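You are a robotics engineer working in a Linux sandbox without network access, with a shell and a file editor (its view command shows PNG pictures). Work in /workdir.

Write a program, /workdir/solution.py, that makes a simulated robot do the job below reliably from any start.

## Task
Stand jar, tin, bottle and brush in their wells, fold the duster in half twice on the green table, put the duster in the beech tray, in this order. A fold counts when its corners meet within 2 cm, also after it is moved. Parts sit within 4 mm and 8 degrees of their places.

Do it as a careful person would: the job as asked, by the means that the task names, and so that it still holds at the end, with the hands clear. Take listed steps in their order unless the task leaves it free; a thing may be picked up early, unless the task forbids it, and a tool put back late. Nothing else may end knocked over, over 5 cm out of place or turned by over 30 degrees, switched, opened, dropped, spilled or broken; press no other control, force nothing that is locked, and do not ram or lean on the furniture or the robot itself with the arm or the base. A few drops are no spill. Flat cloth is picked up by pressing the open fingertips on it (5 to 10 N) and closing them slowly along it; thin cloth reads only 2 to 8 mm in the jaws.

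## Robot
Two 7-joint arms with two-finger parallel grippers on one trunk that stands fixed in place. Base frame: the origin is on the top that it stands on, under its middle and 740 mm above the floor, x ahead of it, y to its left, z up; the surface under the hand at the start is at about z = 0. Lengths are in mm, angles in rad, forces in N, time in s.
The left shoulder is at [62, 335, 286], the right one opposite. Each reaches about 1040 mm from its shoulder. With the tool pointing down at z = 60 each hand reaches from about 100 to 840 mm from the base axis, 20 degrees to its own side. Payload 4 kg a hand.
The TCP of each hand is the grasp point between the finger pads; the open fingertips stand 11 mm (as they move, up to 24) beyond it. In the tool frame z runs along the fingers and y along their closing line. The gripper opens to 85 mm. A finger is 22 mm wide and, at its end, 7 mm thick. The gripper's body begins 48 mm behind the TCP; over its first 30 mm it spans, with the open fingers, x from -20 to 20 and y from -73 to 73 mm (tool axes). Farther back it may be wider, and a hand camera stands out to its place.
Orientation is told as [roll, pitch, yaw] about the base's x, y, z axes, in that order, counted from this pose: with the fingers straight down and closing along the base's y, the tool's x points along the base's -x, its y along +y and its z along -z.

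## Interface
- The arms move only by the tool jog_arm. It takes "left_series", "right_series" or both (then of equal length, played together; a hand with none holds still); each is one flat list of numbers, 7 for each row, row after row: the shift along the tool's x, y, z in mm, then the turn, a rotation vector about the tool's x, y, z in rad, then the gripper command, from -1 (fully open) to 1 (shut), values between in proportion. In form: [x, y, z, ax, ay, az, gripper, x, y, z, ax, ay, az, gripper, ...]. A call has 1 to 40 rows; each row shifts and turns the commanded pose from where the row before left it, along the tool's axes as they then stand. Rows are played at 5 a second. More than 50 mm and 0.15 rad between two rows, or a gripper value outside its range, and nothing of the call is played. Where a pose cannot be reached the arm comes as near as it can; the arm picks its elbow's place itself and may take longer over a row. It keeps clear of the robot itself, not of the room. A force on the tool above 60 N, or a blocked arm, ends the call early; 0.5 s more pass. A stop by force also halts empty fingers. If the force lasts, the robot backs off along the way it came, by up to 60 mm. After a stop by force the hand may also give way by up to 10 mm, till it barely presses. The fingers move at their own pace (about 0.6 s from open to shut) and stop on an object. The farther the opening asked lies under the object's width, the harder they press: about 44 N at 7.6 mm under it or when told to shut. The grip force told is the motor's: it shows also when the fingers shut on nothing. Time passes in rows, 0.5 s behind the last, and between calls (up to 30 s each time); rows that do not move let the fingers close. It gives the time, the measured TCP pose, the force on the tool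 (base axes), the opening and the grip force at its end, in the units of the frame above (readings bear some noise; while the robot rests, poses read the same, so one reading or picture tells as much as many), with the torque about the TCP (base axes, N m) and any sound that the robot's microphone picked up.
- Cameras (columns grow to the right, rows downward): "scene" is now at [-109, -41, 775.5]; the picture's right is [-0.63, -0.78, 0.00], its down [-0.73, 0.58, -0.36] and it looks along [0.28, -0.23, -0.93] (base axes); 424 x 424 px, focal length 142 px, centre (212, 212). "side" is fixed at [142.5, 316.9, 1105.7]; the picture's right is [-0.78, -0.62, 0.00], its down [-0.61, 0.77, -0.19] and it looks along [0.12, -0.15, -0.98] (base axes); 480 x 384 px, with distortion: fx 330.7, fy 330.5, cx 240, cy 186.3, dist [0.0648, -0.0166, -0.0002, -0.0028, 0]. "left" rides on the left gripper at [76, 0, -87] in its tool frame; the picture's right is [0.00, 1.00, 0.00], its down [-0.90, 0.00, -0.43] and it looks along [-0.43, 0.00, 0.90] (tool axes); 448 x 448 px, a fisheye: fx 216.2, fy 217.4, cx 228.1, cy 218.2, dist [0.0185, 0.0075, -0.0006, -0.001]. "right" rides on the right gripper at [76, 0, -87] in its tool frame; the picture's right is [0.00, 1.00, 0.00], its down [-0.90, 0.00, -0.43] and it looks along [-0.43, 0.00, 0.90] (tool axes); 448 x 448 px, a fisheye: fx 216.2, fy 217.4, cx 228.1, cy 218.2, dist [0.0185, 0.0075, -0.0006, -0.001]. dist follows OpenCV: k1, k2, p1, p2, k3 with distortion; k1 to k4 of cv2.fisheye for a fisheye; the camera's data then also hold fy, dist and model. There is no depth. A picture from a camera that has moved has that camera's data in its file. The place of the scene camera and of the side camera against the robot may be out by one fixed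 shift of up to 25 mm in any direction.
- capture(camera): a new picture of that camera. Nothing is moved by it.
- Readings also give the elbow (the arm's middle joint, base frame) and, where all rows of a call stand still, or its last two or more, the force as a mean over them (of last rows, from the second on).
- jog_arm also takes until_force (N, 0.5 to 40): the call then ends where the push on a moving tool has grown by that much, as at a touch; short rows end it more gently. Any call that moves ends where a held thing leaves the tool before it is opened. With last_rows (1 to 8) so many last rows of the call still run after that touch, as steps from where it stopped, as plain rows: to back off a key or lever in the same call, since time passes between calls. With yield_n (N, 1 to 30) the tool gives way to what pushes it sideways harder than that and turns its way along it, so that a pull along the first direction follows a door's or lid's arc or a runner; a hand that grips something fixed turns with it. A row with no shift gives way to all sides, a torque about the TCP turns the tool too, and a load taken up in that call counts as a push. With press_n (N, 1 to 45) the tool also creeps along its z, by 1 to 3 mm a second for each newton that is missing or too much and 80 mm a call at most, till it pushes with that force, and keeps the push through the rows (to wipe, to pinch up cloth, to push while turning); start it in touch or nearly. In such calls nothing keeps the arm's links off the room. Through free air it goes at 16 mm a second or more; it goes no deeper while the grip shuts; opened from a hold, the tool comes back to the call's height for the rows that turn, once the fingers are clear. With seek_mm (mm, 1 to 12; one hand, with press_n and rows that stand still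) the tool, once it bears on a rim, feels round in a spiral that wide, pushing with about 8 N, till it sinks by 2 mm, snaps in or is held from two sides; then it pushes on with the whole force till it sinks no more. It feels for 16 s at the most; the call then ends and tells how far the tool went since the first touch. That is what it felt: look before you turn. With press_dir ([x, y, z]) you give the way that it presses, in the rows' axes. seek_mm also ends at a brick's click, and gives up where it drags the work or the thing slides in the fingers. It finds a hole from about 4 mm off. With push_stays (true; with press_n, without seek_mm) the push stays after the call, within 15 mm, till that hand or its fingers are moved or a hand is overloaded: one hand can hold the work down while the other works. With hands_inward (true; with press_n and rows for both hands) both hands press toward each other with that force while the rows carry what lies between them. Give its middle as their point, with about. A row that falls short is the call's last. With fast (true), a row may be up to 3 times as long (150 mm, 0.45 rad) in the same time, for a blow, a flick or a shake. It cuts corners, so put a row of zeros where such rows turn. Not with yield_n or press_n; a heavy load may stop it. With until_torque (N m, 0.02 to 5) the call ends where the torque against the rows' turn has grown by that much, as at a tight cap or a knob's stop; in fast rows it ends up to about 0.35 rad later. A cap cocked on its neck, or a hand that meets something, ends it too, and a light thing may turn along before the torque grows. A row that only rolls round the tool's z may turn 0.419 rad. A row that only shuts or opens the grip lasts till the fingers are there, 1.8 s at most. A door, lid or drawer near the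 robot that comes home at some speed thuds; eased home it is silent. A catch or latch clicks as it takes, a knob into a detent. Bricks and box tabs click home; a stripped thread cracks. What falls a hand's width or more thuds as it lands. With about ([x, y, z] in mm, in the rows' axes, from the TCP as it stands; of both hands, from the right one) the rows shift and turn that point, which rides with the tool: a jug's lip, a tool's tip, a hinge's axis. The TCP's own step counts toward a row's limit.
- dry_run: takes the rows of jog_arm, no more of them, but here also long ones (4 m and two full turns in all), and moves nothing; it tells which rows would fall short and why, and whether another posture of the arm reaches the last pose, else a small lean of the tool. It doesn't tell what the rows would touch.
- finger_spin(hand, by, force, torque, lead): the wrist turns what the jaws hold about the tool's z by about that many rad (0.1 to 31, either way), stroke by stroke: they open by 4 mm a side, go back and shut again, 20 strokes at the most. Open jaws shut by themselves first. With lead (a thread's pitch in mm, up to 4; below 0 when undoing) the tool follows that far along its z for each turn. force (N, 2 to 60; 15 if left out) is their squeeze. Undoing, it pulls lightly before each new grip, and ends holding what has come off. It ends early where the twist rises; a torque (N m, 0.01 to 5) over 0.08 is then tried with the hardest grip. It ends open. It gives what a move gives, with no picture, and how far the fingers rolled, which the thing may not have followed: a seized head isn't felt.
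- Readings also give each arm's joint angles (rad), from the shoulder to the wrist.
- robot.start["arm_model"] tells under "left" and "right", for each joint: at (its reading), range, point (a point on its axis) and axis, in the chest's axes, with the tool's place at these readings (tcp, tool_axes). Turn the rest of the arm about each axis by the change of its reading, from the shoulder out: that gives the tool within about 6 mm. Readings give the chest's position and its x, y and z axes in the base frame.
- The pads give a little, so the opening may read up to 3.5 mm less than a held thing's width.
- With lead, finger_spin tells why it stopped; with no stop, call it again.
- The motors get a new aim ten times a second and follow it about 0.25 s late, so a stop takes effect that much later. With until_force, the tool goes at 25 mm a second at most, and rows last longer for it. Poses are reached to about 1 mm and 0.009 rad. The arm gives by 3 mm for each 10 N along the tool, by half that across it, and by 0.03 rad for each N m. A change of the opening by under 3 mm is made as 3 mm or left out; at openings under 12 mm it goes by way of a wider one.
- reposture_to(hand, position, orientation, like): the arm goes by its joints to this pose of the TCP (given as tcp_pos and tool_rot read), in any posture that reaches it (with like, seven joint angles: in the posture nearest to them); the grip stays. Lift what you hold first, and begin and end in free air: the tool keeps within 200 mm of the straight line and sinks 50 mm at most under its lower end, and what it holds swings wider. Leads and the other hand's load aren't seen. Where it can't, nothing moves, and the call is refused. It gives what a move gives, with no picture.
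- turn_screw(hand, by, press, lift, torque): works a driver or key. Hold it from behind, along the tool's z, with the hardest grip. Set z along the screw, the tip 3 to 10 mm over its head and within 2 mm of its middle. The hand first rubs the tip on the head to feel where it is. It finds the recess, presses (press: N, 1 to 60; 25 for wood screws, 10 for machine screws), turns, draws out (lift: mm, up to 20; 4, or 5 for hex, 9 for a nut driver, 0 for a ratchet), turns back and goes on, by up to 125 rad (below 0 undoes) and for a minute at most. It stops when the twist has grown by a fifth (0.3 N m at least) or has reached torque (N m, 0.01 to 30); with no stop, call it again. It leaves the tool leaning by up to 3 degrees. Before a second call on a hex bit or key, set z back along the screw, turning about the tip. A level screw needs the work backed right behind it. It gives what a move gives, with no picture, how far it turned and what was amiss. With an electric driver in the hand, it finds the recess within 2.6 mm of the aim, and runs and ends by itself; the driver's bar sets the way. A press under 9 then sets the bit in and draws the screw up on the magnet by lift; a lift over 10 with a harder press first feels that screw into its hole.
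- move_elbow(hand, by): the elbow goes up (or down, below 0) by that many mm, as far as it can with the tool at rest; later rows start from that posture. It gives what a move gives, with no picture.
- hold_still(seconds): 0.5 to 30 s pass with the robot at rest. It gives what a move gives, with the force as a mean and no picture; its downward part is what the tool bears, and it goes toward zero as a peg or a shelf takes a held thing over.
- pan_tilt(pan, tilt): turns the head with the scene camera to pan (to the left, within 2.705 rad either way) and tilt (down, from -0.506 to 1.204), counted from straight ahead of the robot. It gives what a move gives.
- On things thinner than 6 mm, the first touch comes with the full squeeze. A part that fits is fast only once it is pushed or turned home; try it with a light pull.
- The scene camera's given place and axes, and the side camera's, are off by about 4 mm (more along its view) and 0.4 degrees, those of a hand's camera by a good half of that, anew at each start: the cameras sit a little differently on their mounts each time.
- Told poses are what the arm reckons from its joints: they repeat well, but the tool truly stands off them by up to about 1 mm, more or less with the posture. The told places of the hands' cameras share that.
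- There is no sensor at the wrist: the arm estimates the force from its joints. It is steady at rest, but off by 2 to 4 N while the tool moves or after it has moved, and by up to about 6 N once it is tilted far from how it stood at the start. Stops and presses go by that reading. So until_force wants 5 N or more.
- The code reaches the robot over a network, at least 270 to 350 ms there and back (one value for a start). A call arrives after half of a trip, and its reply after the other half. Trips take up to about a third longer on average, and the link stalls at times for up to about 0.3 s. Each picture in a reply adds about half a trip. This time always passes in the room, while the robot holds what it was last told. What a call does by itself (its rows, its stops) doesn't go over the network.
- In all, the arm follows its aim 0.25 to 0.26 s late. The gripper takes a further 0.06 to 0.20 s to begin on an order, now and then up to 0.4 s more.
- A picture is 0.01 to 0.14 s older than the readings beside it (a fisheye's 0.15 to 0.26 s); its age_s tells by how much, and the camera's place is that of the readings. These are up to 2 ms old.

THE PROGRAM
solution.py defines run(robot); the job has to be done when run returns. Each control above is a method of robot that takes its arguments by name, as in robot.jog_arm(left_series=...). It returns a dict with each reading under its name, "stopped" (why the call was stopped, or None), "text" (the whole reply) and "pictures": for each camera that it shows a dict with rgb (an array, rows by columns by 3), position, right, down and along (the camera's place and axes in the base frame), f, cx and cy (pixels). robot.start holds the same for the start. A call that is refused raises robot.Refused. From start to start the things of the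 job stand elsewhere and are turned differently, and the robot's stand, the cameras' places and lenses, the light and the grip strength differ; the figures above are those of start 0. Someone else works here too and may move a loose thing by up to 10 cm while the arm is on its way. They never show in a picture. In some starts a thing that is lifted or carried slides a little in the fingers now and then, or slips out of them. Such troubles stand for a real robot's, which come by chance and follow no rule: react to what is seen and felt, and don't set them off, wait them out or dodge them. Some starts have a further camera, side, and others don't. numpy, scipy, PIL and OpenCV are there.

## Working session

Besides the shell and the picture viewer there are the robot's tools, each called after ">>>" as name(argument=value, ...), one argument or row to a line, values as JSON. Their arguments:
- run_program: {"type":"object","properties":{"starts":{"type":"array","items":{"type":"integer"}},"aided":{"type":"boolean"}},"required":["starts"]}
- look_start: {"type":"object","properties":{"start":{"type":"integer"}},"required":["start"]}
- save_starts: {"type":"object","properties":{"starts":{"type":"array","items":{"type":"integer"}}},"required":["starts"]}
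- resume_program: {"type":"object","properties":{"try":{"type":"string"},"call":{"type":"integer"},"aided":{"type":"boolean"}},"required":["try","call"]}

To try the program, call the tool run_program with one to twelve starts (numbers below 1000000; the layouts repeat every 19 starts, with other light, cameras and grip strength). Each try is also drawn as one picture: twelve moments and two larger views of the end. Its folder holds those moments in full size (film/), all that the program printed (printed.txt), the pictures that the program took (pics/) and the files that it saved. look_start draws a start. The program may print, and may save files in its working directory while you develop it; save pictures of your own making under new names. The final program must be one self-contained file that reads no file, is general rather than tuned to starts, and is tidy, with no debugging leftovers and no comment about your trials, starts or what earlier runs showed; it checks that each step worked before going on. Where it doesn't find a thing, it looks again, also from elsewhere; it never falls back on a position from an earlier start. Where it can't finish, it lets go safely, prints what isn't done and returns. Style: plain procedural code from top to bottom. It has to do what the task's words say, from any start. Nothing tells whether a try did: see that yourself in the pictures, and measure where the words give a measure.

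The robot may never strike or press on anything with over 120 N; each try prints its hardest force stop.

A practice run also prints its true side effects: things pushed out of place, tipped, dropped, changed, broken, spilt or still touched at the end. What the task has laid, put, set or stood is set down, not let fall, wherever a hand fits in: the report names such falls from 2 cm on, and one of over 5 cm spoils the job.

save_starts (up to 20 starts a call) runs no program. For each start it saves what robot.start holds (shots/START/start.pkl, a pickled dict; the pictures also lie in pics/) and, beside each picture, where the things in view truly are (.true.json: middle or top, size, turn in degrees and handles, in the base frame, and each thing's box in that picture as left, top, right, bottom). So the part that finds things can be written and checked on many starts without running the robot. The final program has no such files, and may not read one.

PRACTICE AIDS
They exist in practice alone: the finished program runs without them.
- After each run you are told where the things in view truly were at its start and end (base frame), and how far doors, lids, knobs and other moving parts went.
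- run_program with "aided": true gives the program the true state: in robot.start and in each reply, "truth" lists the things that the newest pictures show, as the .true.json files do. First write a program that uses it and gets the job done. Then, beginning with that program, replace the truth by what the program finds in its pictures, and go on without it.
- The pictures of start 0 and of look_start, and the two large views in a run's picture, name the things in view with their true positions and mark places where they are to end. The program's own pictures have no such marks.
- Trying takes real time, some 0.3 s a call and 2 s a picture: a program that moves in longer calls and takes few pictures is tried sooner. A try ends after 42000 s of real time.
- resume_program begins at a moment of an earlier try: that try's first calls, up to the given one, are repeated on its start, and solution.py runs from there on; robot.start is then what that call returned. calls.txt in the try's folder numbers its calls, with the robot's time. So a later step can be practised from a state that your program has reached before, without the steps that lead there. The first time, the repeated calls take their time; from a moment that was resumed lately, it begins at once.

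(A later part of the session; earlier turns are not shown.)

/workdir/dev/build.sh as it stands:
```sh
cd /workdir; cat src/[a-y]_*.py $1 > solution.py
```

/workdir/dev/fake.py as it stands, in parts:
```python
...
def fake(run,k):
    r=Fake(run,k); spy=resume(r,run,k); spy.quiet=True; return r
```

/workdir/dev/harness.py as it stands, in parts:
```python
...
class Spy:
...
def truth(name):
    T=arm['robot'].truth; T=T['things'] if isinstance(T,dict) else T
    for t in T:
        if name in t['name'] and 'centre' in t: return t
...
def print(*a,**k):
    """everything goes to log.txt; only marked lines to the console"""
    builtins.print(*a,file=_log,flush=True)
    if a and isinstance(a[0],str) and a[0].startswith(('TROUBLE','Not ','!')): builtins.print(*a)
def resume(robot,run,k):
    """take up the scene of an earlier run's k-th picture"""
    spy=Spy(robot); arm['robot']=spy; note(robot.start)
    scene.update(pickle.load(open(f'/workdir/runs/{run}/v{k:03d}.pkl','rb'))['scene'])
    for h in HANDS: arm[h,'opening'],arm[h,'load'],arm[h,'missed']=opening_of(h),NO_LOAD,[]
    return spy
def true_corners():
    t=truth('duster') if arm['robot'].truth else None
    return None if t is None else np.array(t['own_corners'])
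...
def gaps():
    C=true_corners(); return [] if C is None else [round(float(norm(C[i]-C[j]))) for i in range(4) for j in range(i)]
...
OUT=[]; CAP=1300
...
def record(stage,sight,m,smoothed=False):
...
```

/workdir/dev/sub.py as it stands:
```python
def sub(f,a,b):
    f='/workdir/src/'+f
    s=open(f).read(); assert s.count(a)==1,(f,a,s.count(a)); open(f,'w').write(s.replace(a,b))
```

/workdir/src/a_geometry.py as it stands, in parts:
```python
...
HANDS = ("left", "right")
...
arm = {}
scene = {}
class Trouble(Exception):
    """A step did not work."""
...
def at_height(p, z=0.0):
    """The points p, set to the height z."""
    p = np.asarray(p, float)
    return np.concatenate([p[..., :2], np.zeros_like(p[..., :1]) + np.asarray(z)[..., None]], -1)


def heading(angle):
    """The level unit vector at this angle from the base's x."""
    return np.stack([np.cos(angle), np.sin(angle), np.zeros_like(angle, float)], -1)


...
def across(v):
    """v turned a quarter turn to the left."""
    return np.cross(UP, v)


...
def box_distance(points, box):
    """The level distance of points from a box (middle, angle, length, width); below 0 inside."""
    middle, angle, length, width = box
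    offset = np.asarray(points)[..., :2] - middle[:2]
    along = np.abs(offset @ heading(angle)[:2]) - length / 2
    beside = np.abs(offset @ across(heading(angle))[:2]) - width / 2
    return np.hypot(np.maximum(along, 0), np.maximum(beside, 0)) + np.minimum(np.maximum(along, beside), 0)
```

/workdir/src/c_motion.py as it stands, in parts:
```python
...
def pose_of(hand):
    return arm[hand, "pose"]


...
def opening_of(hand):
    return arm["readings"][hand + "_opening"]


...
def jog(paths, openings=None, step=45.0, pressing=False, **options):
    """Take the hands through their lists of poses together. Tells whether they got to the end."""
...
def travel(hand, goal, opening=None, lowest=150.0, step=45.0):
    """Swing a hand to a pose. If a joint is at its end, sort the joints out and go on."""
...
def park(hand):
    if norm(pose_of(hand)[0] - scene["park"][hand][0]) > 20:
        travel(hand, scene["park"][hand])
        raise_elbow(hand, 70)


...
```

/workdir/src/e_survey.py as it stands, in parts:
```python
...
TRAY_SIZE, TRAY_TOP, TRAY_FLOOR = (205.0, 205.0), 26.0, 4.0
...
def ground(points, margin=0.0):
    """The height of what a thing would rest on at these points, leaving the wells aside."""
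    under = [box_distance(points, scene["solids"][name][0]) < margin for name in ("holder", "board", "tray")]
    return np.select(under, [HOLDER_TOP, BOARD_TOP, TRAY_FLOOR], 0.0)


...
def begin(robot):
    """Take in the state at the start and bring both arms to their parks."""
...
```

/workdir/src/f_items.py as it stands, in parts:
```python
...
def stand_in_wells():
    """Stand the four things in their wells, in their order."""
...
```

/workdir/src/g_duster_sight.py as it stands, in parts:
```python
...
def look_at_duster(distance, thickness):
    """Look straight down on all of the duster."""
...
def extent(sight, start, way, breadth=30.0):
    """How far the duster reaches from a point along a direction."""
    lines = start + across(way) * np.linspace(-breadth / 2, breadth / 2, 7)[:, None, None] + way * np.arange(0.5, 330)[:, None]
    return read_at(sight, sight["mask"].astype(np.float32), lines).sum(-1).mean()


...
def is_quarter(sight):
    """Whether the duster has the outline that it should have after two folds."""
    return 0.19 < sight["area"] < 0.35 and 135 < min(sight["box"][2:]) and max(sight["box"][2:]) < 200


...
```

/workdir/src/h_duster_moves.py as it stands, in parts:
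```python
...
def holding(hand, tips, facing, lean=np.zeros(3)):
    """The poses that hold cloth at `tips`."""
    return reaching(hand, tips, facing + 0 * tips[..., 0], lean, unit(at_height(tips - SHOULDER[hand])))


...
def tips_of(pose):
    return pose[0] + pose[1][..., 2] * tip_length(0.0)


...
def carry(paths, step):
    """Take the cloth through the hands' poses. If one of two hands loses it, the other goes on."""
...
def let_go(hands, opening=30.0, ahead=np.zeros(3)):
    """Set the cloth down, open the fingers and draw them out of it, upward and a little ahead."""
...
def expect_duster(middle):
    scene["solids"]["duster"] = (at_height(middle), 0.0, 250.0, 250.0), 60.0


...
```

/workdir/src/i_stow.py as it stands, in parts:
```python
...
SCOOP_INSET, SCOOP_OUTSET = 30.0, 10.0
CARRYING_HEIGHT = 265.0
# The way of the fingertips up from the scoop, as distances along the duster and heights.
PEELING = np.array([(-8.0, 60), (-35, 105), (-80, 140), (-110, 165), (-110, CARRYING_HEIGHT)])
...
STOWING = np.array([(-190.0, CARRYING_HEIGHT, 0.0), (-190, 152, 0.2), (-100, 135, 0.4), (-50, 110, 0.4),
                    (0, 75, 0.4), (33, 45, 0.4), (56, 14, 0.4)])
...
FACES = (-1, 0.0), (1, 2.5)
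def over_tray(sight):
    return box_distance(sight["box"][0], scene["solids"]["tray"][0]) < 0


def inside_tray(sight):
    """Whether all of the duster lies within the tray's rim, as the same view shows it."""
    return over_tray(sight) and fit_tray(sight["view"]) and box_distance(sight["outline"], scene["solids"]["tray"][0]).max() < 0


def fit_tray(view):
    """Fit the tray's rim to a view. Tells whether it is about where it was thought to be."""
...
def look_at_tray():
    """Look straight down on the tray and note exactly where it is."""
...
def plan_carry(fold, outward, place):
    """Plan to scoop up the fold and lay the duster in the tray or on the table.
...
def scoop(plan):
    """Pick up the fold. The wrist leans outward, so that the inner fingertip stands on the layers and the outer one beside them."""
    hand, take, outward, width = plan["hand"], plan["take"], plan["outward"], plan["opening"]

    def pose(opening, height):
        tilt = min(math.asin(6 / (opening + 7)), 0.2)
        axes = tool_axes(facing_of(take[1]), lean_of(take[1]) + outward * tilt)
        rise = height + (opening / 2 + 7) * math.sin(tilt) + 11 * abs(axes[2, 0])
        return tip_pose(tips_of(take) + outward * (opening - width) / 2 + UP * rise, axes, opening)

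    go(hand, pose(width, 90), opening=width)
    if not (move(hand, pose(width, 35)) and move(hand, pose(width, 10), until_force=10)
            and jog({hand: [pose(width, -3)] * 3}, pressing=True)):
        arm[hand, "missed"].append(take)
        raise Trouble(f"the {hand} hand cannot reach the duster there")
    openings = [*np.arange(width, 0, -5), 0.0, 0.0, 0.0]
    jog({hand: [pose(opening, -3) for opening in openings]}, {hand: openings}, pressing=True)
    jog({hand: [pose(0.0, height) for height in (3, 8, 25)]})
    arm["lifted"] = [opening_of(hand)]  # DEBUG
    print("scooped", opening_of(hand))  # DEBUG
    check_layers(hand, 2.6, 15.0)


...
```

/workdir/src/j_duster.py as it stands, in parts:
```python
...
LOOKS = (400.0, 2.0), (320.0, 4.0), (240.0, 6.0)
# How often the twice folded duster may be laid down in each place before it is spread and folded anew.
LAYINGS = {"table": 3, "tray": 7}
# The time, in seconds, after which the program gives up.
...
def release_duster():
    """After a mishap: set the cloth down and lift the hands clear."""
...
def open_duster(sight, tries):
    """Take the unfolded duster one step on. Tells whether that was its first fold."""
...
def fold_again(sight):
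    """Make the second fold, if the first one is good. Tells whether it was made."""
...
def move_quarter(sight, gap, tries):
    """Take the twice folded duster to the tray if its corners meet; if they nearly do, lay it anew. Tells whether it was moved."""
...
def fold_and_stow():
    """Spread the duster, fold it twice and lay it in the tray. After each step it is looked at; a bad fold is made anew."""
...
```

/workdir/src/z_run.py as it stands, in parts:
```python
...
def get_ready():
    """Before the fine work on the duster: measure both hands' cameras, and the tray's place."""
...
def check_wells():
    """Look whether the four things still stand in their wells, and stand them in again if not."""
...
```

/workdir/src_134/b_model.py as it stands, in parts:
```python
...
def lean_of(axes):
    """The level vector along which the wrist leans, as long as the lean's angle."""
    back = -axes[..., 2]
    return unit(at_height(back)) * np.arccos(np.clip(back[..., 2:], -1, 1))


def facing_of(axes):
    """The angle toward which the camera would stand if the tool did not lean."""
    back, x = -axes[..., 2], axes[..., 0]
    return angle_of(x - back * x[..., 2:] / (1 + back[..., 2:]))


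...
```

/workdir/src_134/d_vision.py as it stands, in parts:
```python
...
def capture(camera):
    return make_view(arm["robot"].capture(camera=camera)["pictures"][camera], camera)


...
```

View /workdir/out/t.png

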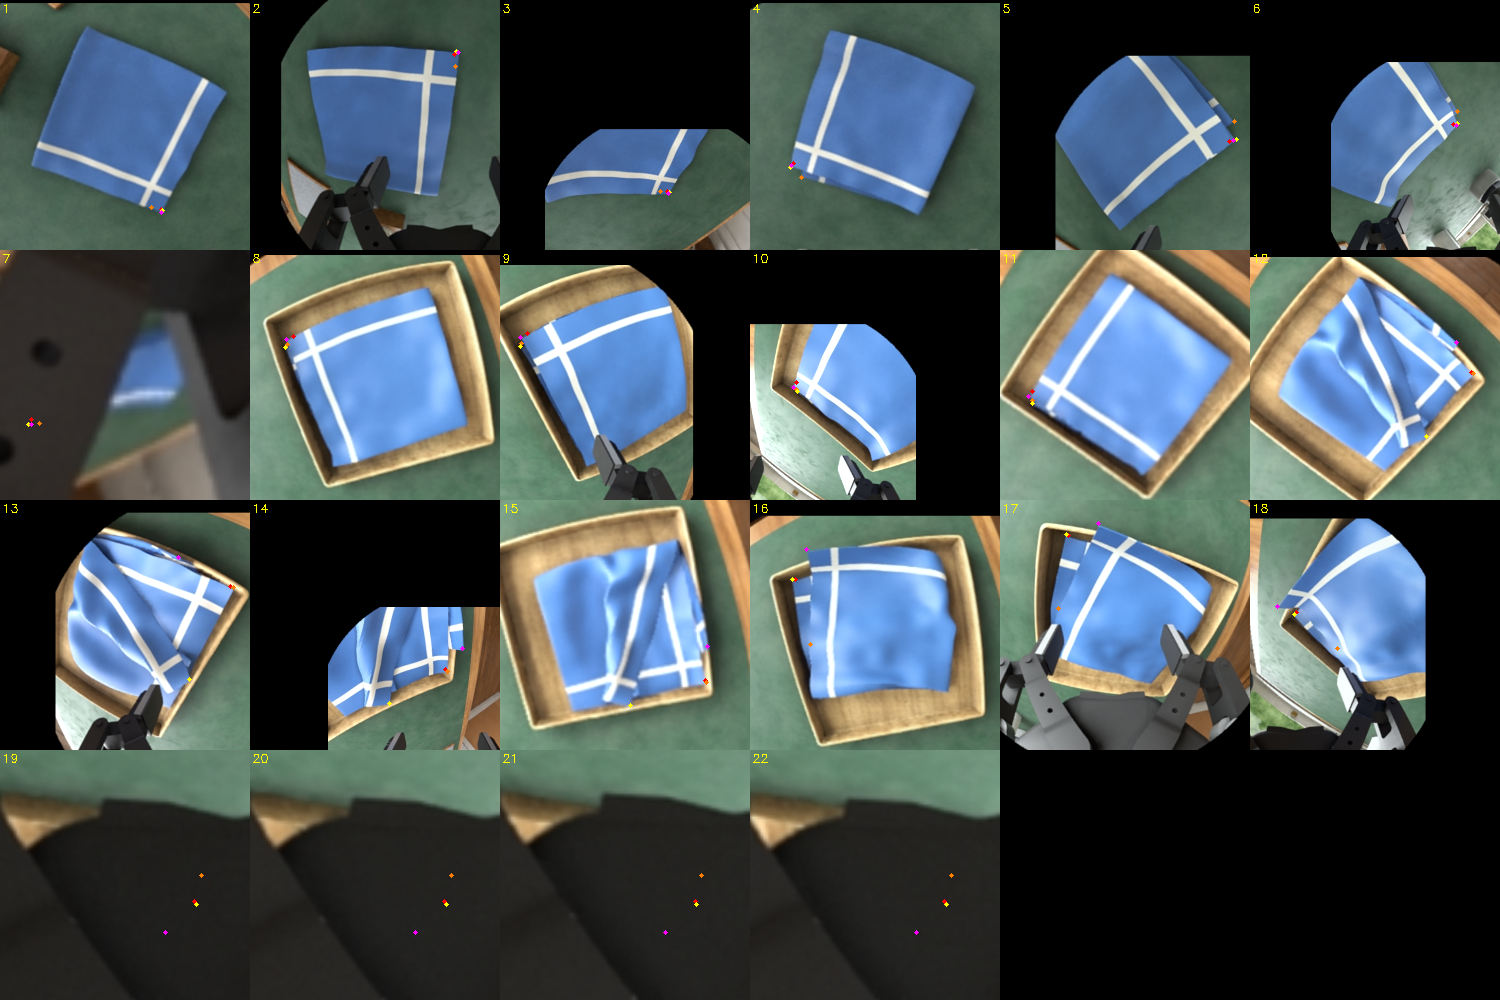

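View /workdir/runs/136_start74/film.png

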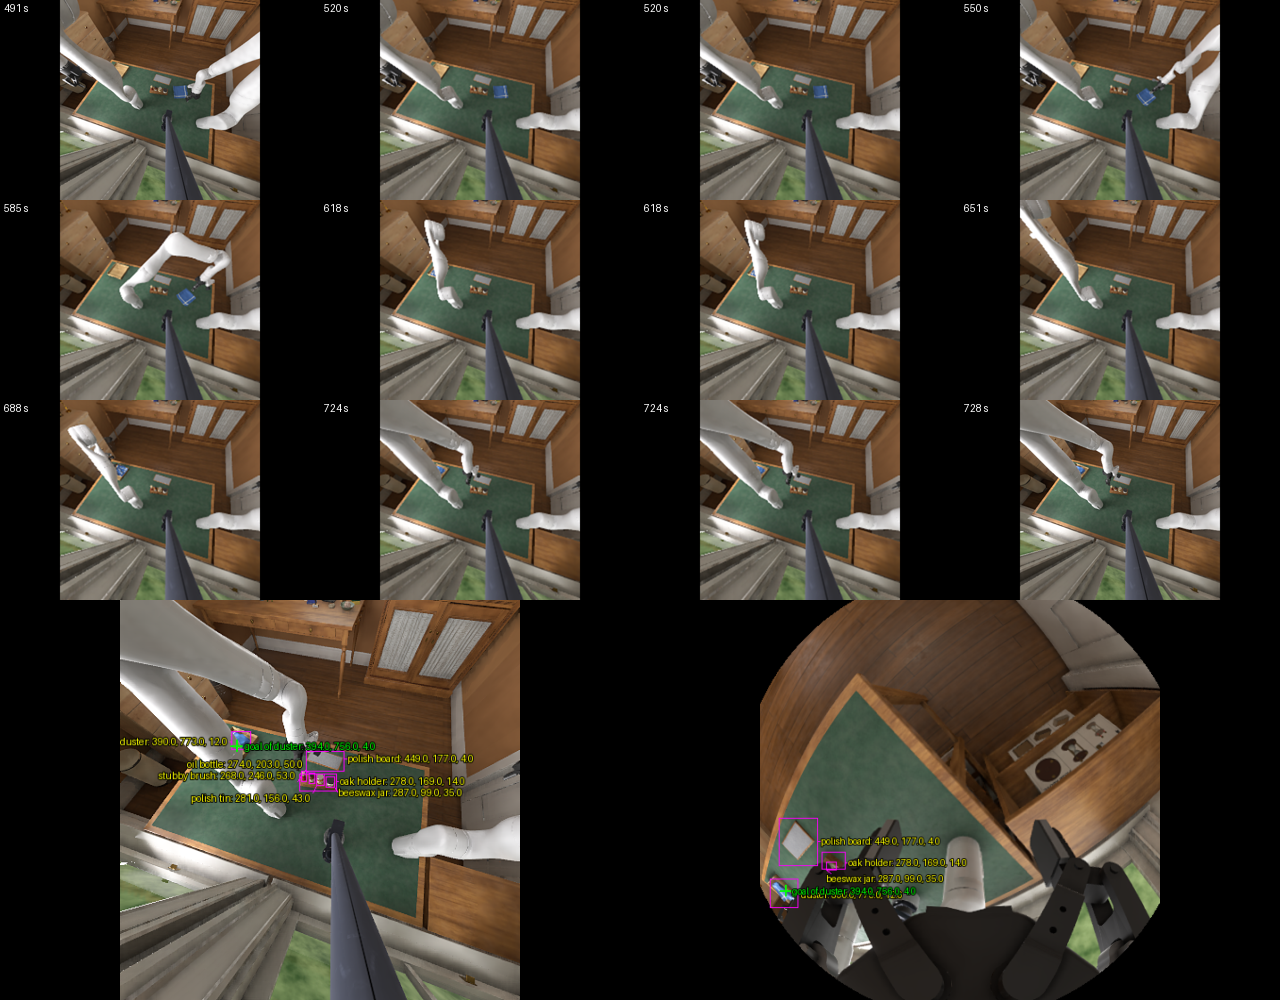

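```bash
cd /workdir && python3 - <<'E'
exec(open('/workdir/dev/sub.py').read())
sub('i_stow.py','''    hand, take, outward, width = plan["hand"], plan["take"], plan["outward"], plan["opening"]
''','''    hand, take, outward, width = plan["hand"], plan["take"], plan["outward"], plan["opening"]
    depth, step = SCOOP_PRESS["tray" if ground(tips_of(take)) == TRAY_FLOOR else "table"]
''')
sub('i_stow.py','math.asin(6 / (opening + 7))','math.asin(step / (opening + 7))')
sub('i_stow.py','[pose(width, -3)] * 3','[pose(width, -depth)] * 3')
sub('i_stow.py','''    openings = [*np.arange(width, 0, -5), 0.0, 0.0, 0.0]
    jog({hand: [pose(opening, -3) for''','''    print("pressed", arm["readings"][hand + "_contact_force"], (pose_of(hand)[0] - pose(width, 0)[0]).round(1))  # DEBUG
    openings = [*np.arange(width, 0, -5), 0.0, 0.0, 0.0]
    jog({hand: [pose(opening, -depth) for''')
sub('i_stow.py','''CARRYING_HEIGHT = 265.0
''','''# How deep the outer one presses, and how much higher the inner one stands. In the tray a firm press would drag the tray along.
SCOOP_PRESS = {"table": (3.0, 6.0), "tray": (0.0, 3.0)}
CARRYING_HEIGHT = 265.0
''')
E
cat > dev/x58.py <<'E'
exec_src=None
PROFILES=dict(slow=np.linspace(0,.4,7),mid=np.array([0,.2,.4,.4,.4,.4,.4]),high=np.array([.5,.7,.7,.7,.6,.5,.45]))
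def rel_last():
    C=true_corners(); w=scene['last fold']; C=C[np.argsort(C[:,2])]; m=at_height(C.mean(0))
    return ' '.join(f'({-(c-m)@w:.0f},{(c-m)@across(w):.0f},z{c[2]:.0f})' for c in C)
def snapshot(tag,hand,way):
    capture(hand); C=true_corners(); t=truth('tray')
    if C is not None:
        C=C-tips_of(pose_of(hand)); print('!   ',tag,' '.join(f'({c@way:.0f},{c@across(way):.0f},{c[2]:.0f})' for c in C),opening_of(hand),t and t['centre'][:2])
def carry_folded(sight, place):
    middle, angle = sight["box"][:2]
    outward = max(heading(angle + np.arange(4) * np.pi / 2), key=lambda way: way @ scene["last fold"])
    plan = plan_carry(middle + outward * extent(sight, middle, outward), outward, place)
    hand, take, path = plan["hand"], plan["take"], plan["path"]; arm["plan"] = plan
    scoop(plan); snapshot('scooped',hand,outward)
    tips = at_height(tips_of(pose_of(hand)) + outward * PEELING[:, :1], PEELING[:, 1])
    carry({hand: holding(hand, tips, facing_of(take[1]), lean_of(take[1]))}, 20.0); snapshot('peeled',hand,outward)
    travel(hand, (path[0][0], path[1][0]), lowest=min(path[0][0, 2], pose_of(hand)[0][2]), step=30.0); snapshot('over',hand,plan['way'])
    for a,b in ((0,3),(3,5),(5,7)):
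        carry({hand: (path[0][a:b],path[1][a:b])}, 20.0); snapshot(f'lay{b}',hand,plan['way'])
    scene["last fold"] = plan["way"]
    expect_duster(tips_of(pose_of(hand)) - plan["way"] * STOWING[-1, 0])
    let_go([hand], 30.0, plan["way"] * plan["lead"])
def corner_gap(sight): return 0.
def run(robot):
    spy=resume(robot,'132_start74',38); spy.quiet=True
    scene['last fold']=np.array([-0.3420201433256687,0.9396926207859084,0.0])
    try:
        look_at_tray()
        for n,name in enumerate(['mid','mid','mid','mid',None]):
            sight=look_at_duster(*LOOKS[2])
            record(2,sight,dict(gap=0)); print('!',OUT[-1],rel_last(),over_tray(sight) and inside_tray(sight),box_distance(sight['outline'],scene['solids']['tray'][0]).max().round(),arm['readings']['time_s'])
            if name is None or max(gaps())>45: break
            try:
                STOWING[:,2]=PROFILES[name]
                carry_folded(sight,'tray')
                p=arm['plan']; print('!',name,p['hand'],round(p['cost'],1),p['sign'],p['opening'],p['way'].round(1),round(lean_of(p['path'][1][-1])@p['way'],2))
            except Trouble as t: print('! trouble',t); release_duster()
    except Trouble as t: print('TROUBLE',t)
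    except Exception: print('TROUBLE',traceback.format_exc()[-900:])
E
sh dev/build.sh "src/z_run.py dev/harness.py dev/x58.py"
```

```text
(no output)
```

>>> resume_program(
  try="132_start74",
  call=157,
  aided=true,
)

```text
start 74: the program ran to its end; ended at 633 s after 68 calls; force stops 0; side effects: none; picture: runs/137_start74/film.png
truly, at the start (base frame, mm): oak holder middle [278.0, 169.0, 14.0], turned 98.0 degrees; beeswax jar middle [402.0, 336.0, 27.0], turned -117.0 degrees; polish tin middle [478.0, 134.0, 43.0], turned -93.0 degrees; oil bottle middle [414.0, 95.0, 50.0], turned -146.0 degrees; stubby brush middle [362.0, 177.0, 45.0], turned -1.0 degrees; duster middle [140.0, 771.0, 24.0], its own corners [[81.0, 776.0, 1.0], [164.0, 864.0, 1.0], [203.0, 836.0, 1.0], [162.0, 642.0, 1.0]], 22% lying open; green table top [165.0, 260.0, 0.0], turned 90.0 degrees; beech tray top [410.0, 760.0, 4.0], turned 86.0 degrees; polish board middle [449.0, 177.0, 4.0], turned 86.0 degrees; beech tray middle [410.0, 760.0, 13.0], turned 86.0 degrees
truly, at the end (base frame, mm): oak holder middle [278.0, 169.0, 14.0], turned 98.0 degrees; beeswax jar middle [287.0, 99.0, 35.0], turned -49.0 degrees; polish tin middle [281.0, 156.0, 43.0], turned -40.0 degrees; oil bottle middle [274.0, 203.0, 50.0], turned -93.0 degrees; stubby brush middle [268.0, 246.0, 53.0], turned 52.0 degrees; duster middle [404.0, 764.0, 10.0], its own corners [[315.0, 705.0, 8.0], [317.0, 701.0, 7.0], [339.0, 676.0, 5.0], [320.0, 729.0, 11.0]], 26% lying open; green table top [165.0, 260.0, 0.0], turned 90.0 degrees; beech tray top [410.0, 761.0, 4.0], turned 86.0 degrees; beech tray middle [410.0, 761.0, 13.0], turned 86.0 degrees
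! q14/0 (2,-1,z1) (-10,1,z1) (5,-0,z2) (3,1,z4) False 832.0 510.0
!    scooped (-138,73,-25) (-139,75,-23) (-137,76,-22) (-127,75,-25) 4.8 None
!    peeled (11,67,-147) (-12,70,-145) (-10,72,-138) (12,70,-143) 4.3 None
!    over (-19,-66,-147) (5,-69,-147) (4,-71,-140) (-23,-70,-142) 4.3 [410.0, 760.0]
!    lay3 (-37,-77,-133) (-34,-70,-133) (-21,-72,-131) (-38,-76,-132) 4.3 [410.0, 760.0]
!    lay5 (-124,-84,-55) (-122,-78,-59) (-113,-87,-54) (-123,-82,-52) 4.3 [410.0, 760.0]
!    lay7 (-138,-81,-8) (-139,-75,-9) (-130,-84,-10) (-137,-79,-6) 4.3 [410.0, 760.0]
! mid left 0.1 -1 40.0 [ 1.  -0.1  0. ] 0.34
! t13/0 (-6,-5,z5) (3,5,z6) (2,-1,z7) (1,1,z9) True -10.0 561.6
!    scooped (-133,-72,-23) (-133,-68,-24) (-125,-78,-25) (-125,-66,-20) 4.3 [410.0, 761.0]
!    peeled (-33,-58,-143) (-23,-65,-142) (-17,-65,-138) (-37,-43,-137) 4.3 [410.0, 761.0]
!    over (25,56,-148) (13,65,-145) (9,65,-141) (34,38,-141) 4.0 [410.0, 761.0]
!    lay3 (-39,71,-133) (-42,73,-133) (-40,77,-131) (-20,31,-133) 4.0 [410.0, 761.0]
!    lay5 (-119,84,-54) (-119,87,-50) (-117,92,-46) (-112,47,-51) 4.0 [410.0, 761.0]
!    lay7 (-141,75,-9) (-141,78,-7) (-137,83,-7) (-132,43,-9) 4.0 [410.0, 761.0]
! mid left 1.3 -1 40.0 [0.1 1.  0. ] 0.23
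! t41/0 (3,5,z5) (-6,-27,z5) (3,8,z7) (-0,14,z7) True -15.0 596.7
!    scooped (-120,82,-25) (-119,86,-23) (-115,91,-23) (-113,47,-25) 4.0 [410.0, 761.0]
!    peeled (20,64,-146) (14,69,-143) (-17,77,-131) (23,37,-142) 4.0 [410.0, 761.0]
!    over (-30,-60,-145) (-23,-65,-143) (11,-75,-132) (-25,-38,-143) 4.0 [410.0, 761.0]
!    lay3 (-54,-64,-134) (-45,-70,-134) (-10,-83,-129) (-56,-39,-132) 3.6 [410.0, 761.0]
!    lay5 (-129,-67,-51) (-123,-70,-53) (-100,-92,-47) (-128,-41,-46) 3.6 [410.0, 761.0]
!    lay7 (-144,-62,-4) (-141,-65,-6) (-117,-89,-8) (-141,-37,-2) 3.6 [410.0, 761.0]
! mid left 0.9 -1 40.0 [ 1.  -0.1  0. ] 0.34
! t57/0 (-18,-25,z5) (6,-2,z7) (8,2,z8) (5,26,z11) True -13.0 632.6
```

```bash
cd /workdir; grep -h pressed runs/137_start74/log.txt
```

```text
pressed [-0.7, 0.7, 7.8] [-0.2 -0.7  0.3]
pressed [-0.5, 0.1, 3.0] [0.3 0.6 1. ]
pressed [0.2, -0.4, 1.0] [0.5 0.6 1.1]
```

```bash
cd /workdir && python3 - <<'E'
exec(open('/workdir/dev/sub.py').read())
sub('i_stow.py','"tray": (0.0, 3.0)}','"tray": (0.8, 6.5)}')
E
sh dev/build.sh "src/z_run.py dev/harness.py dev/x58.py"; grep -n '^SCOOP_PRESS' solution.py
```

```text
1908:SCOOP_PRESS = {"table": (3.0, 6.0), "tray": (0.8, 6.5)}
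```

>>> resume_program(
  try="132_start74",
  call=157,
  aided=true,
)

```text
start 74: the program ran to its end; ended at 598 s after 48 calls; force stops 0; side effects: none; picture: runs/138_start74/film.png
truly, at the start (base frame, mm): oak holder middle [278.0, 169.0, 14.0], turned 98.0 degrees; beeswax jar middle [402.0, 336.0, 27.0], turned -117.0 degrees; polish tin middle [478.0, 134.0, 43.0], turned -93.0 degrees; oil bottle middle [414.0, 95.0, 50.0], turned -146.0 degrees; stubby brush middle [362.0, 177.0, 45.0], turned -1.0 degrees; duster middle [140.0, 771.0, 24.0], its own corners [[81.0, 776.0, 1.0], [164.0, 864.0, 1.0], [203.0, 836.0, 1.0], [162.0, 642.0, 1.0]], 22% lying open; green table top [165.0, 260.0, 0.0], turned 90.0 degrees; beech tray top [410.0, 760.0, 4.0], turned 86.0 degrees; polish board middle [449.0, 177.0, 4.0], turned 86.0 degrees; beech tray middle [410.0, 760.0, 13.0], turned 86.0 degrees
truly, at the end (base frame, mm): oak holder middle [278.0, 169.0, 14.0], turned 98.0 degrees; beeswax jar middle [287.0, 99.0, 35.0], turned -49.0 degrees; polish tin middle [281.0, 156.0, 43.0], turned -40.0 degrees; oil bottle middle [274.0, 203.0, 50.0], turned -93.0 degrees; stubby brush middle [268.0, 246.0, 53.0], turned 52.0 degrees; duster middle [411.0, 754.0, 12.0], its own corners [[337.0, 675.0, 5.0], [333.0, 676.0, 6.0], [326.0, 679.0, 7.0], [388.0, 686.0, 5.0]], 26% lying open; green table top [165.0, 260.0, 0.0], turned 90.0 degrees; beech tray top [402.0, 761.0, 4.0], turned 86.0 degrees; beech tray middle [402.0, 761.0, 13.0], turned 86.0 degrees
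! q14/0 (2,-1,z1) (-10,1,z1) (5,-0,z2) (3,1,z4) False 832.0 510.0
!    scooped (-136,75,-26) (-137,75,-24) (-136,77,-23) (-125,76,-26) 4.8 None
!    peeled (15,67,-146) (-2,69,-145) (-4,65,-140) (20,69,-142) 4.8 None
!    over (-9,-67,-146) (9,-69,-145) (13,-62,-140) (-12,-72,-142) 4.3 [410.0, 760.0]
!    lay3 (-34,-78,-134) (-30,-71,-134) (-19,-75,-132) (-36,-76,-133) 4.3 [410.0, 760.0]
!    lay5 (-120,-86,-48) (-120,-79,-50) (-110,-87,-48) (-119,-83,-45) 4.3 [410.0, 760.0]
!    lay7 (-137,-82,-6) (-137,-76,-7) (-129,-84,-8) (-137,-80,-4) 4.3 [410.0, 760.0]
! mid left 0.1 -1 40.0 [ 1.  -0.1  0. ] 0.34
! t12/0 (-6,-5,z5) (2,5,z6) (2,-1,z7) (2,1,z9) True -10.0 561.3
!    scooped (-132,-72,-24) (-132,-68,-25) (-124,-78,-26) (-117,-69,-20) 4.0 [402.0, 761.0]
!    peeled (1,-62,-149) (5,-68,-146) (17,-72,-142) (-10,-33,-141) 4.0 [402.0, 761.0]
!    over (3,63,-149) (-3,67,-147) (-10,75,-140) (15,24,-142) 4.0 [402.0, 761.0]
!    lay3 (-46,68,-133) (-46,72,-132) (-43,80,-131) (-21,17,-133) 4.0 [402.0, 761.0]
!    lay5 (-122,67,-53) (-121,71,-50) (-119,80,-47) (-108,16,-49) 4.0 [402.0, 761.0]
!    lay7 (-146,64,-10) (-146,69,-9) (-144,76,-9) (-131,15,-10) 4.0 [402.0, 761.0]
! mid left 1.2 -1 40.0 [0.1 1.  0. ] 0.23
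! t62/0 (5,9,z5) (-10,-41,z5) (4,13,z6) (2,20,z7) True -9.0 597.7
```

```bash
cd /workdir; ls runs | tail -3; grep -h pressed runs/138_start74/log.txt
```

```text
136_start74
137_start74
138_start74
pressed [-1.5, 1.5, 8.0] [-0.9 -0.4  0. ]
pressed [-1.4, -0.1, 3.8] [-0.4 -0.2  0.5]
```

```bash
cd /workdir && python3 - <<'E'
exec(open('/workdir/dev/sub.py').read())
sub('i_stow.py','"tray": (0.8, 6.5)}','"tray": (0.0, 3.0)}')
sub('j_duster.py','"tray": 7}','"tray": 3}')
E
cat > dev/x59.py <<'E'
import random
RNG=random.Random()
final_run=run
PEELS=dict(back=PEELING.copy(),up=np.array([(-3.,60),(-8,105),(-15,140),(-20,165),(-20,CARRYING_HEIGHT)]))
def snapshot(tag,hand,way):
    if not arm['robot'].truth: return
    capture(hand); C=true_corners()
    if C is not None:
        C=C-tips_of(pose_of(hand)); arm['var'][tag]=np.c_[C@way,C@across(way),C[:,2]].round().tolist()
def carry_folded(sight, place):
    global FACES,TABLE_LEAD
    V=arm['var']=dict(place=place,src='tray' if over_tray(sight) else 'table',peel='back'); FACES=(-1,0.),(1,2.5)
    if V['src']=='tray':
        V['press']=SCOOP_PRESS['tray']=RNG.choice([(0.,3.),(-.7,5.5)]); V['peel']=RNG.choice(['back','up']); FACES=RNG.choice([((-1,0.),(1,6.)),((-1,6.),(1,0.))])
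    TABLE_LEAD=RNG.choice([.4,.65]); P=PEELS[V['peel']]
    middle, angle = sight["box"][:2]
    outward = max(heading(angle + np.arange(4) * np.pi / 2), key=lambda way: way @ scene["last fold"])
    plan = plan_carry(middle + outward * extent(sight, middle, outward), outward, place)
    if plan["cost"] > 12:
        raise Trouble("the folded duster cannot be carried from where it lies")
    hand, take, path = plan["hand"], plan["take"], plan["path"]; arm["plan"] = plan
    print("stow", round(plan["cost"], 2), hand, lean_of(take[1]).round(2), plan["way"].round(2), plan["opening"],V)
    C=true_corners()
    if C is not None:
        C=C-(tips_of(take)-outward*plan['opening']/2); V['before']=np.c_[C@outward,C@across(outward),C[:,2]].round().tolist()
    scoop(plan); snapshot('scooped',hand,outward)
    tips = at_height(tips_of(pose_of(hand)) + outward * P[:, :1], P[:, 1])
    carry({hand: holding(hand, tips, facing_of(take[1]), lean_of(take[1]))}, 20.0); snapshot('peeled',hand,outward)
    travel(hand, (path[0][0], path[1][0]), lowest=min(path[0][0, 2], pose_of(hand)[0][2]), step=30.0)
    carry({hand: path}, 20.0)
    scene["last fold"] = plan["way"]
    expect_duster(tips_of(pose_of(hand)) - plan["way"] * STOWING[-1, 0])
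    let_go([hand], 30.0, plan["way"] * plan["lead"]); V['laid']=True
_release=release_duster
def release_duster(): OUT.append('!'); _release()
CAP=2900
def run(robot):
    global CAP
    spy=Spy(robot); spy.quiet=True
    if not spy.truth:
        CAP=1e9; return final_run(spy)
    try:
        begin(spy); stand_in_wells(); OUT.append(f'I{arm["readings"]["time_s"]:.0f}')
        get_ready()
        while True:
            fold_and_stow(); OUT.append(f'DONE{arm["readings"]["time_s"]:.0f}')
            try:
                for n in range(2):
                    sight=look_at_duster(*LOOKS[2]); carry_folded(sight,'tray')
                    sight=look_at_duster(*LOOKS[2]); gap=corner_gap(sight) if is_quarter(sight) else np.inf
                    record(2,sight,dict(gap=gap,extra=True)); fit_tray(sight['view'])
                    if max(gaps() or [99])>30: break
            except Trouble as t: print(f'Looking again: {t}.'); release_duster()
    except Trouble as t: print('TROUBLE',t)
    except Enough: OUT.append('cap')
    except Exception: print('TROUBLE',traceback.format_exc()[-600:])
    try:
        check_wells(); _release()
        for h in HANDS: park(h)
    except Exception: print('TROUBLE',traceback.format_exc()[-400:])
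    print('!',' '.join(OUT))
E
sh dev/build.sh "src/z_run.py dev/harness.py dev/x59.py"; grep -n "sight v" runs/134_start89/log.txt | sed -n '3,5p;12,15p' | cut -c1-70; cat > /tmp/a.py <<'E'
exec(open('/workdir/dev/fake.py').read())
import re
L=[(int(m[1]),float(m[2])) for m in re.finditer(r'sight v(\d+) t=\d+ area ([\d.]+)',open('/workdir/runs/134_start89/log.txt').read())]
CAP=1e9
k=[k for k,a in L if a>.93]; T=collections.Counter()
for kk in k[:3]:
    r=fake('134_start89',kk); s=look_at_duster(*LOOKS[0]); builtins.print(kk,open_duster(s,T),T)
kk=[k for k,a in L if .5<a<.52][-1]; r=fake('134_start89',kk); s=look_at_duster(*LOOKS[1]); builtins.print(kk,fold_again(s),arm['plan']['cost'],[lean_of(arm['plan']['paths']['left'][1][i])@arm['plan']['way'] for i in (0,5,11)])
kk=[k for k,a in L if .25<a<.27][0]; r=fake('134_start89',kk); s=look_at_duster(*LOOKS[2]); g=corner_gap(s); record(2,s,dict(gap=g)); builtins.print(kk,g,move_quarter(s,22,T)); record(2,s,dict(gap=np.inf)); carry_folded(s,'tray'); record(2,s,dict(gap=g))
kk=L[0][0]; r=fake('134_start89',kk); s=look_at_duster(*LOOKS[0]); builtins.print(kk,open_duster(s,T),T,OUT)
E
python3 /tmp/a.py
```

```text
55:sight v033 t=371 area 0.53 whole True [(1.02, [259.0, -438.0]), (1.
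66:sight v034 t=439 area 0.95 whole True [(1.02, [428.0, -328.0]), (1.
79:sight v035 t=510 area 0.52 whole True [(1.02, [371.0, -342.0]), (1.
151:sight v047 t=966 area 0.52 whole True [(1.02, [321.0, -348.0]), (1
154:sight v048 t=968 area 0.52 whole True [(1.02, [321.0, -348.0]), (1
163:sight v049 t=1051 area 0.95 whole True [(1.02, [454.0, -423.0]), (
185:sight v050 t=1120 area 0.95 whole True [(1.02, [425.0, 489.0]), (1
34 True Counter({'flat': np.int64(1)})
46 True Counter({'flat': np.int64(2)})
49 False Counter({'flat': np.int64(3), 'edges': 1, 'stretches': 0})
52 True 3.686344178566322 [np.float64(-0.09077070827279127), np.float64(0.5499999999990367), np.float64(0.5569037048453166)]
57 10.441154518112002 True
31 False Counter({'flat': np.int64(3), 'table': 1, 'edges': 0, 'stretches': 0}) ['F440', 'F898', 'h10', 'q20/10', 'q20/99', 'q20/10']
```

```bash
cd /workdir && ls && wc -l src/*.py dev/x59.py dev/harness.py && cat dev/x59.py
```

```text
__pycache__
dev
log.txt
out
pics
runs
shots
solution.py
src
src_069
src_096
src_124
src_128
src_130
src_134
start0
   108 src/a_geometry.py
   156 src/b_model.py
   220 src/c_motion.py
   213 src/d_vision.py
   267 src/e_survey.py
   319 src/f_items.py
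   284 src/g_duster_sight.py
   332 src/h_duster_moves.py
   160 src/i_stow.py
   320 src/j_duster.py
    46 src/z_run.py
    61 dev/x59.py
   110 dev/harness.py
  2596 total
import random
RNG=random.Random()
final_run=run
PEELS=dict(back=PEELING.copy(),up=np.array([(-3.,60),(-8,105),(-15,140),(-20,165),(-20,CARRYING_HEIGHT)]))
def snapshot(tag,hand,way):
    if not arm['robot'].truth: return
    capture(hand); C=true_corners()
    if C is not None:
        C=C-tips_of(pose_of(hand)); arm['var'][tag]=np.c_[C@way,C@across(way),C[:,2]].round().tolist()
def carry_folded(sight, place):
    global FACES,TABLE_LEAD
    V=arm['var']=dict(place=place,src='tray' if over_tray(sight) else 'table',peel='back'); FACES=(-1,0.),(1,2.5)
    if V['src']=='tray':
        V['press']=SCOOP_PRESS['tray']=RNG.choice([(0.,3.),(-.7,5.5)]); V['peel']=RNG.choice(['back','up']); FACES=RNG.choice([((-1,0.),(1,6.)),((-1,6.),(1,0.))])
    TABLE_LEAD=RNG.choice([.4,.65]); P=PEELS[V['peel']]
    middle, angle = sight["box"][:2]
    outward = max(heading(angle + np.arange(4) * np.pi / 2), key=lambda way: way @ scene["last fold"])
    plan = plan_carry(middle + outward * extent(sight, middle, outward), outward, place)
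    if plan["cost"] > 12:
        raise Trouble("the folded duster cannot be carried from where it lies")
    hand, take, path = plan["hand"], plan["take"], plan["path"]; arm["plan"] = plan
    print("stow", round(plan["cost"], 2), hand, lean_of(take[1]).round(2), plan["way"].round(2), plan["opening"],V)
    C=true_corners()
    if C is not None:
        C=C-(tips_of(take)-outward*plan['opening']/2); V['before']=np.c_[C@outward,C@across(outward),C[:,2]].round().tolist()
    scoop(plan); snapshot('scooped',hand,outward)
    tips = at_height(tips_of(pose_of(hand)) + outward * P[:, :1], P[:, 1])
    carry({hand: holding(hand, tips, facing_of(take[1]), lean_of(take[1]))}, 20.0); snapshot('peeled',hand,outward)
    travel(hand, (path[0][0], path[1][0]), lowest=min(path[0][0, 2], pose_of(hand)[0][2]), step=30.0)
    carry({hand: path}, 20.0)
    scene["last fold"] = plan["way"]
    expect_duster(tips_of(pose_of(hand)) - plan["way"] * STOWING[-1, 0])
    let_go([hand], 30.0, plan["way"] * plan["lead"]); V['laid']=True
_release=release_duster
def release_duster(): OUT.append('!'); _release()
CAP=2900
def run(robot):
    global CAP
    spy=Spy(robot); spy.quiet=True
    if not spy.truth:
        CAP=1e9; return final_run(spy)
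    try:
        begin(spy); stand_in_wells(); OUT.append(f'I{arm["readings"]["time_s"]:.0f}')
        get_ready()
        while True:
            fold_and_stow(); OUT.append(f'DONE{arm["readings"]["time_s"]:.0f}')
            try:
                for n in range(2):
                    sight=look_at_duster(*LOOKS[2]); carry_folded(sight,'tray')
                    sight=look_at_duster(*LOOKS[2]); gap=corner_gap(sight) if is_quarter(sight) else np.inf
                    record(2,sight,dict(gap=gap,extra=True)); fit_tray(sight['view'])
                    if max(gaps() or [99])>30: break
            except Trouble as t: print(f'Looking again: {t}.'); release_duster()
    except Trouble as t: print('TROUBLE',t)
    except Enough: OUT.append('cap')
    except Exception: print('TROUBLE',traceback.format_exc()[-600:])
    try:
        check_wells(); _release()
        for h in HANDS: park(h)
    except Exception: print('TROUBLE',traceback.format_exc()[-400:])
    print('!',' '.join(OUT))
```

```bash
cd /workdir && sh dev/build.sh "src/z_run.py dev/harness.py dev/x59.py" && python3 -c "import ast;ast.parse(open('solution.py').read());print('ok')" && tail -5 solution.py
```

```text
ok
    try:
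        check_wells(); _release()
        for h in HANDS: park(h)
    except Exception: print('TROUBLE',traceback.format_exc()[-400:])
    print('!',' '.join(OUT))
```

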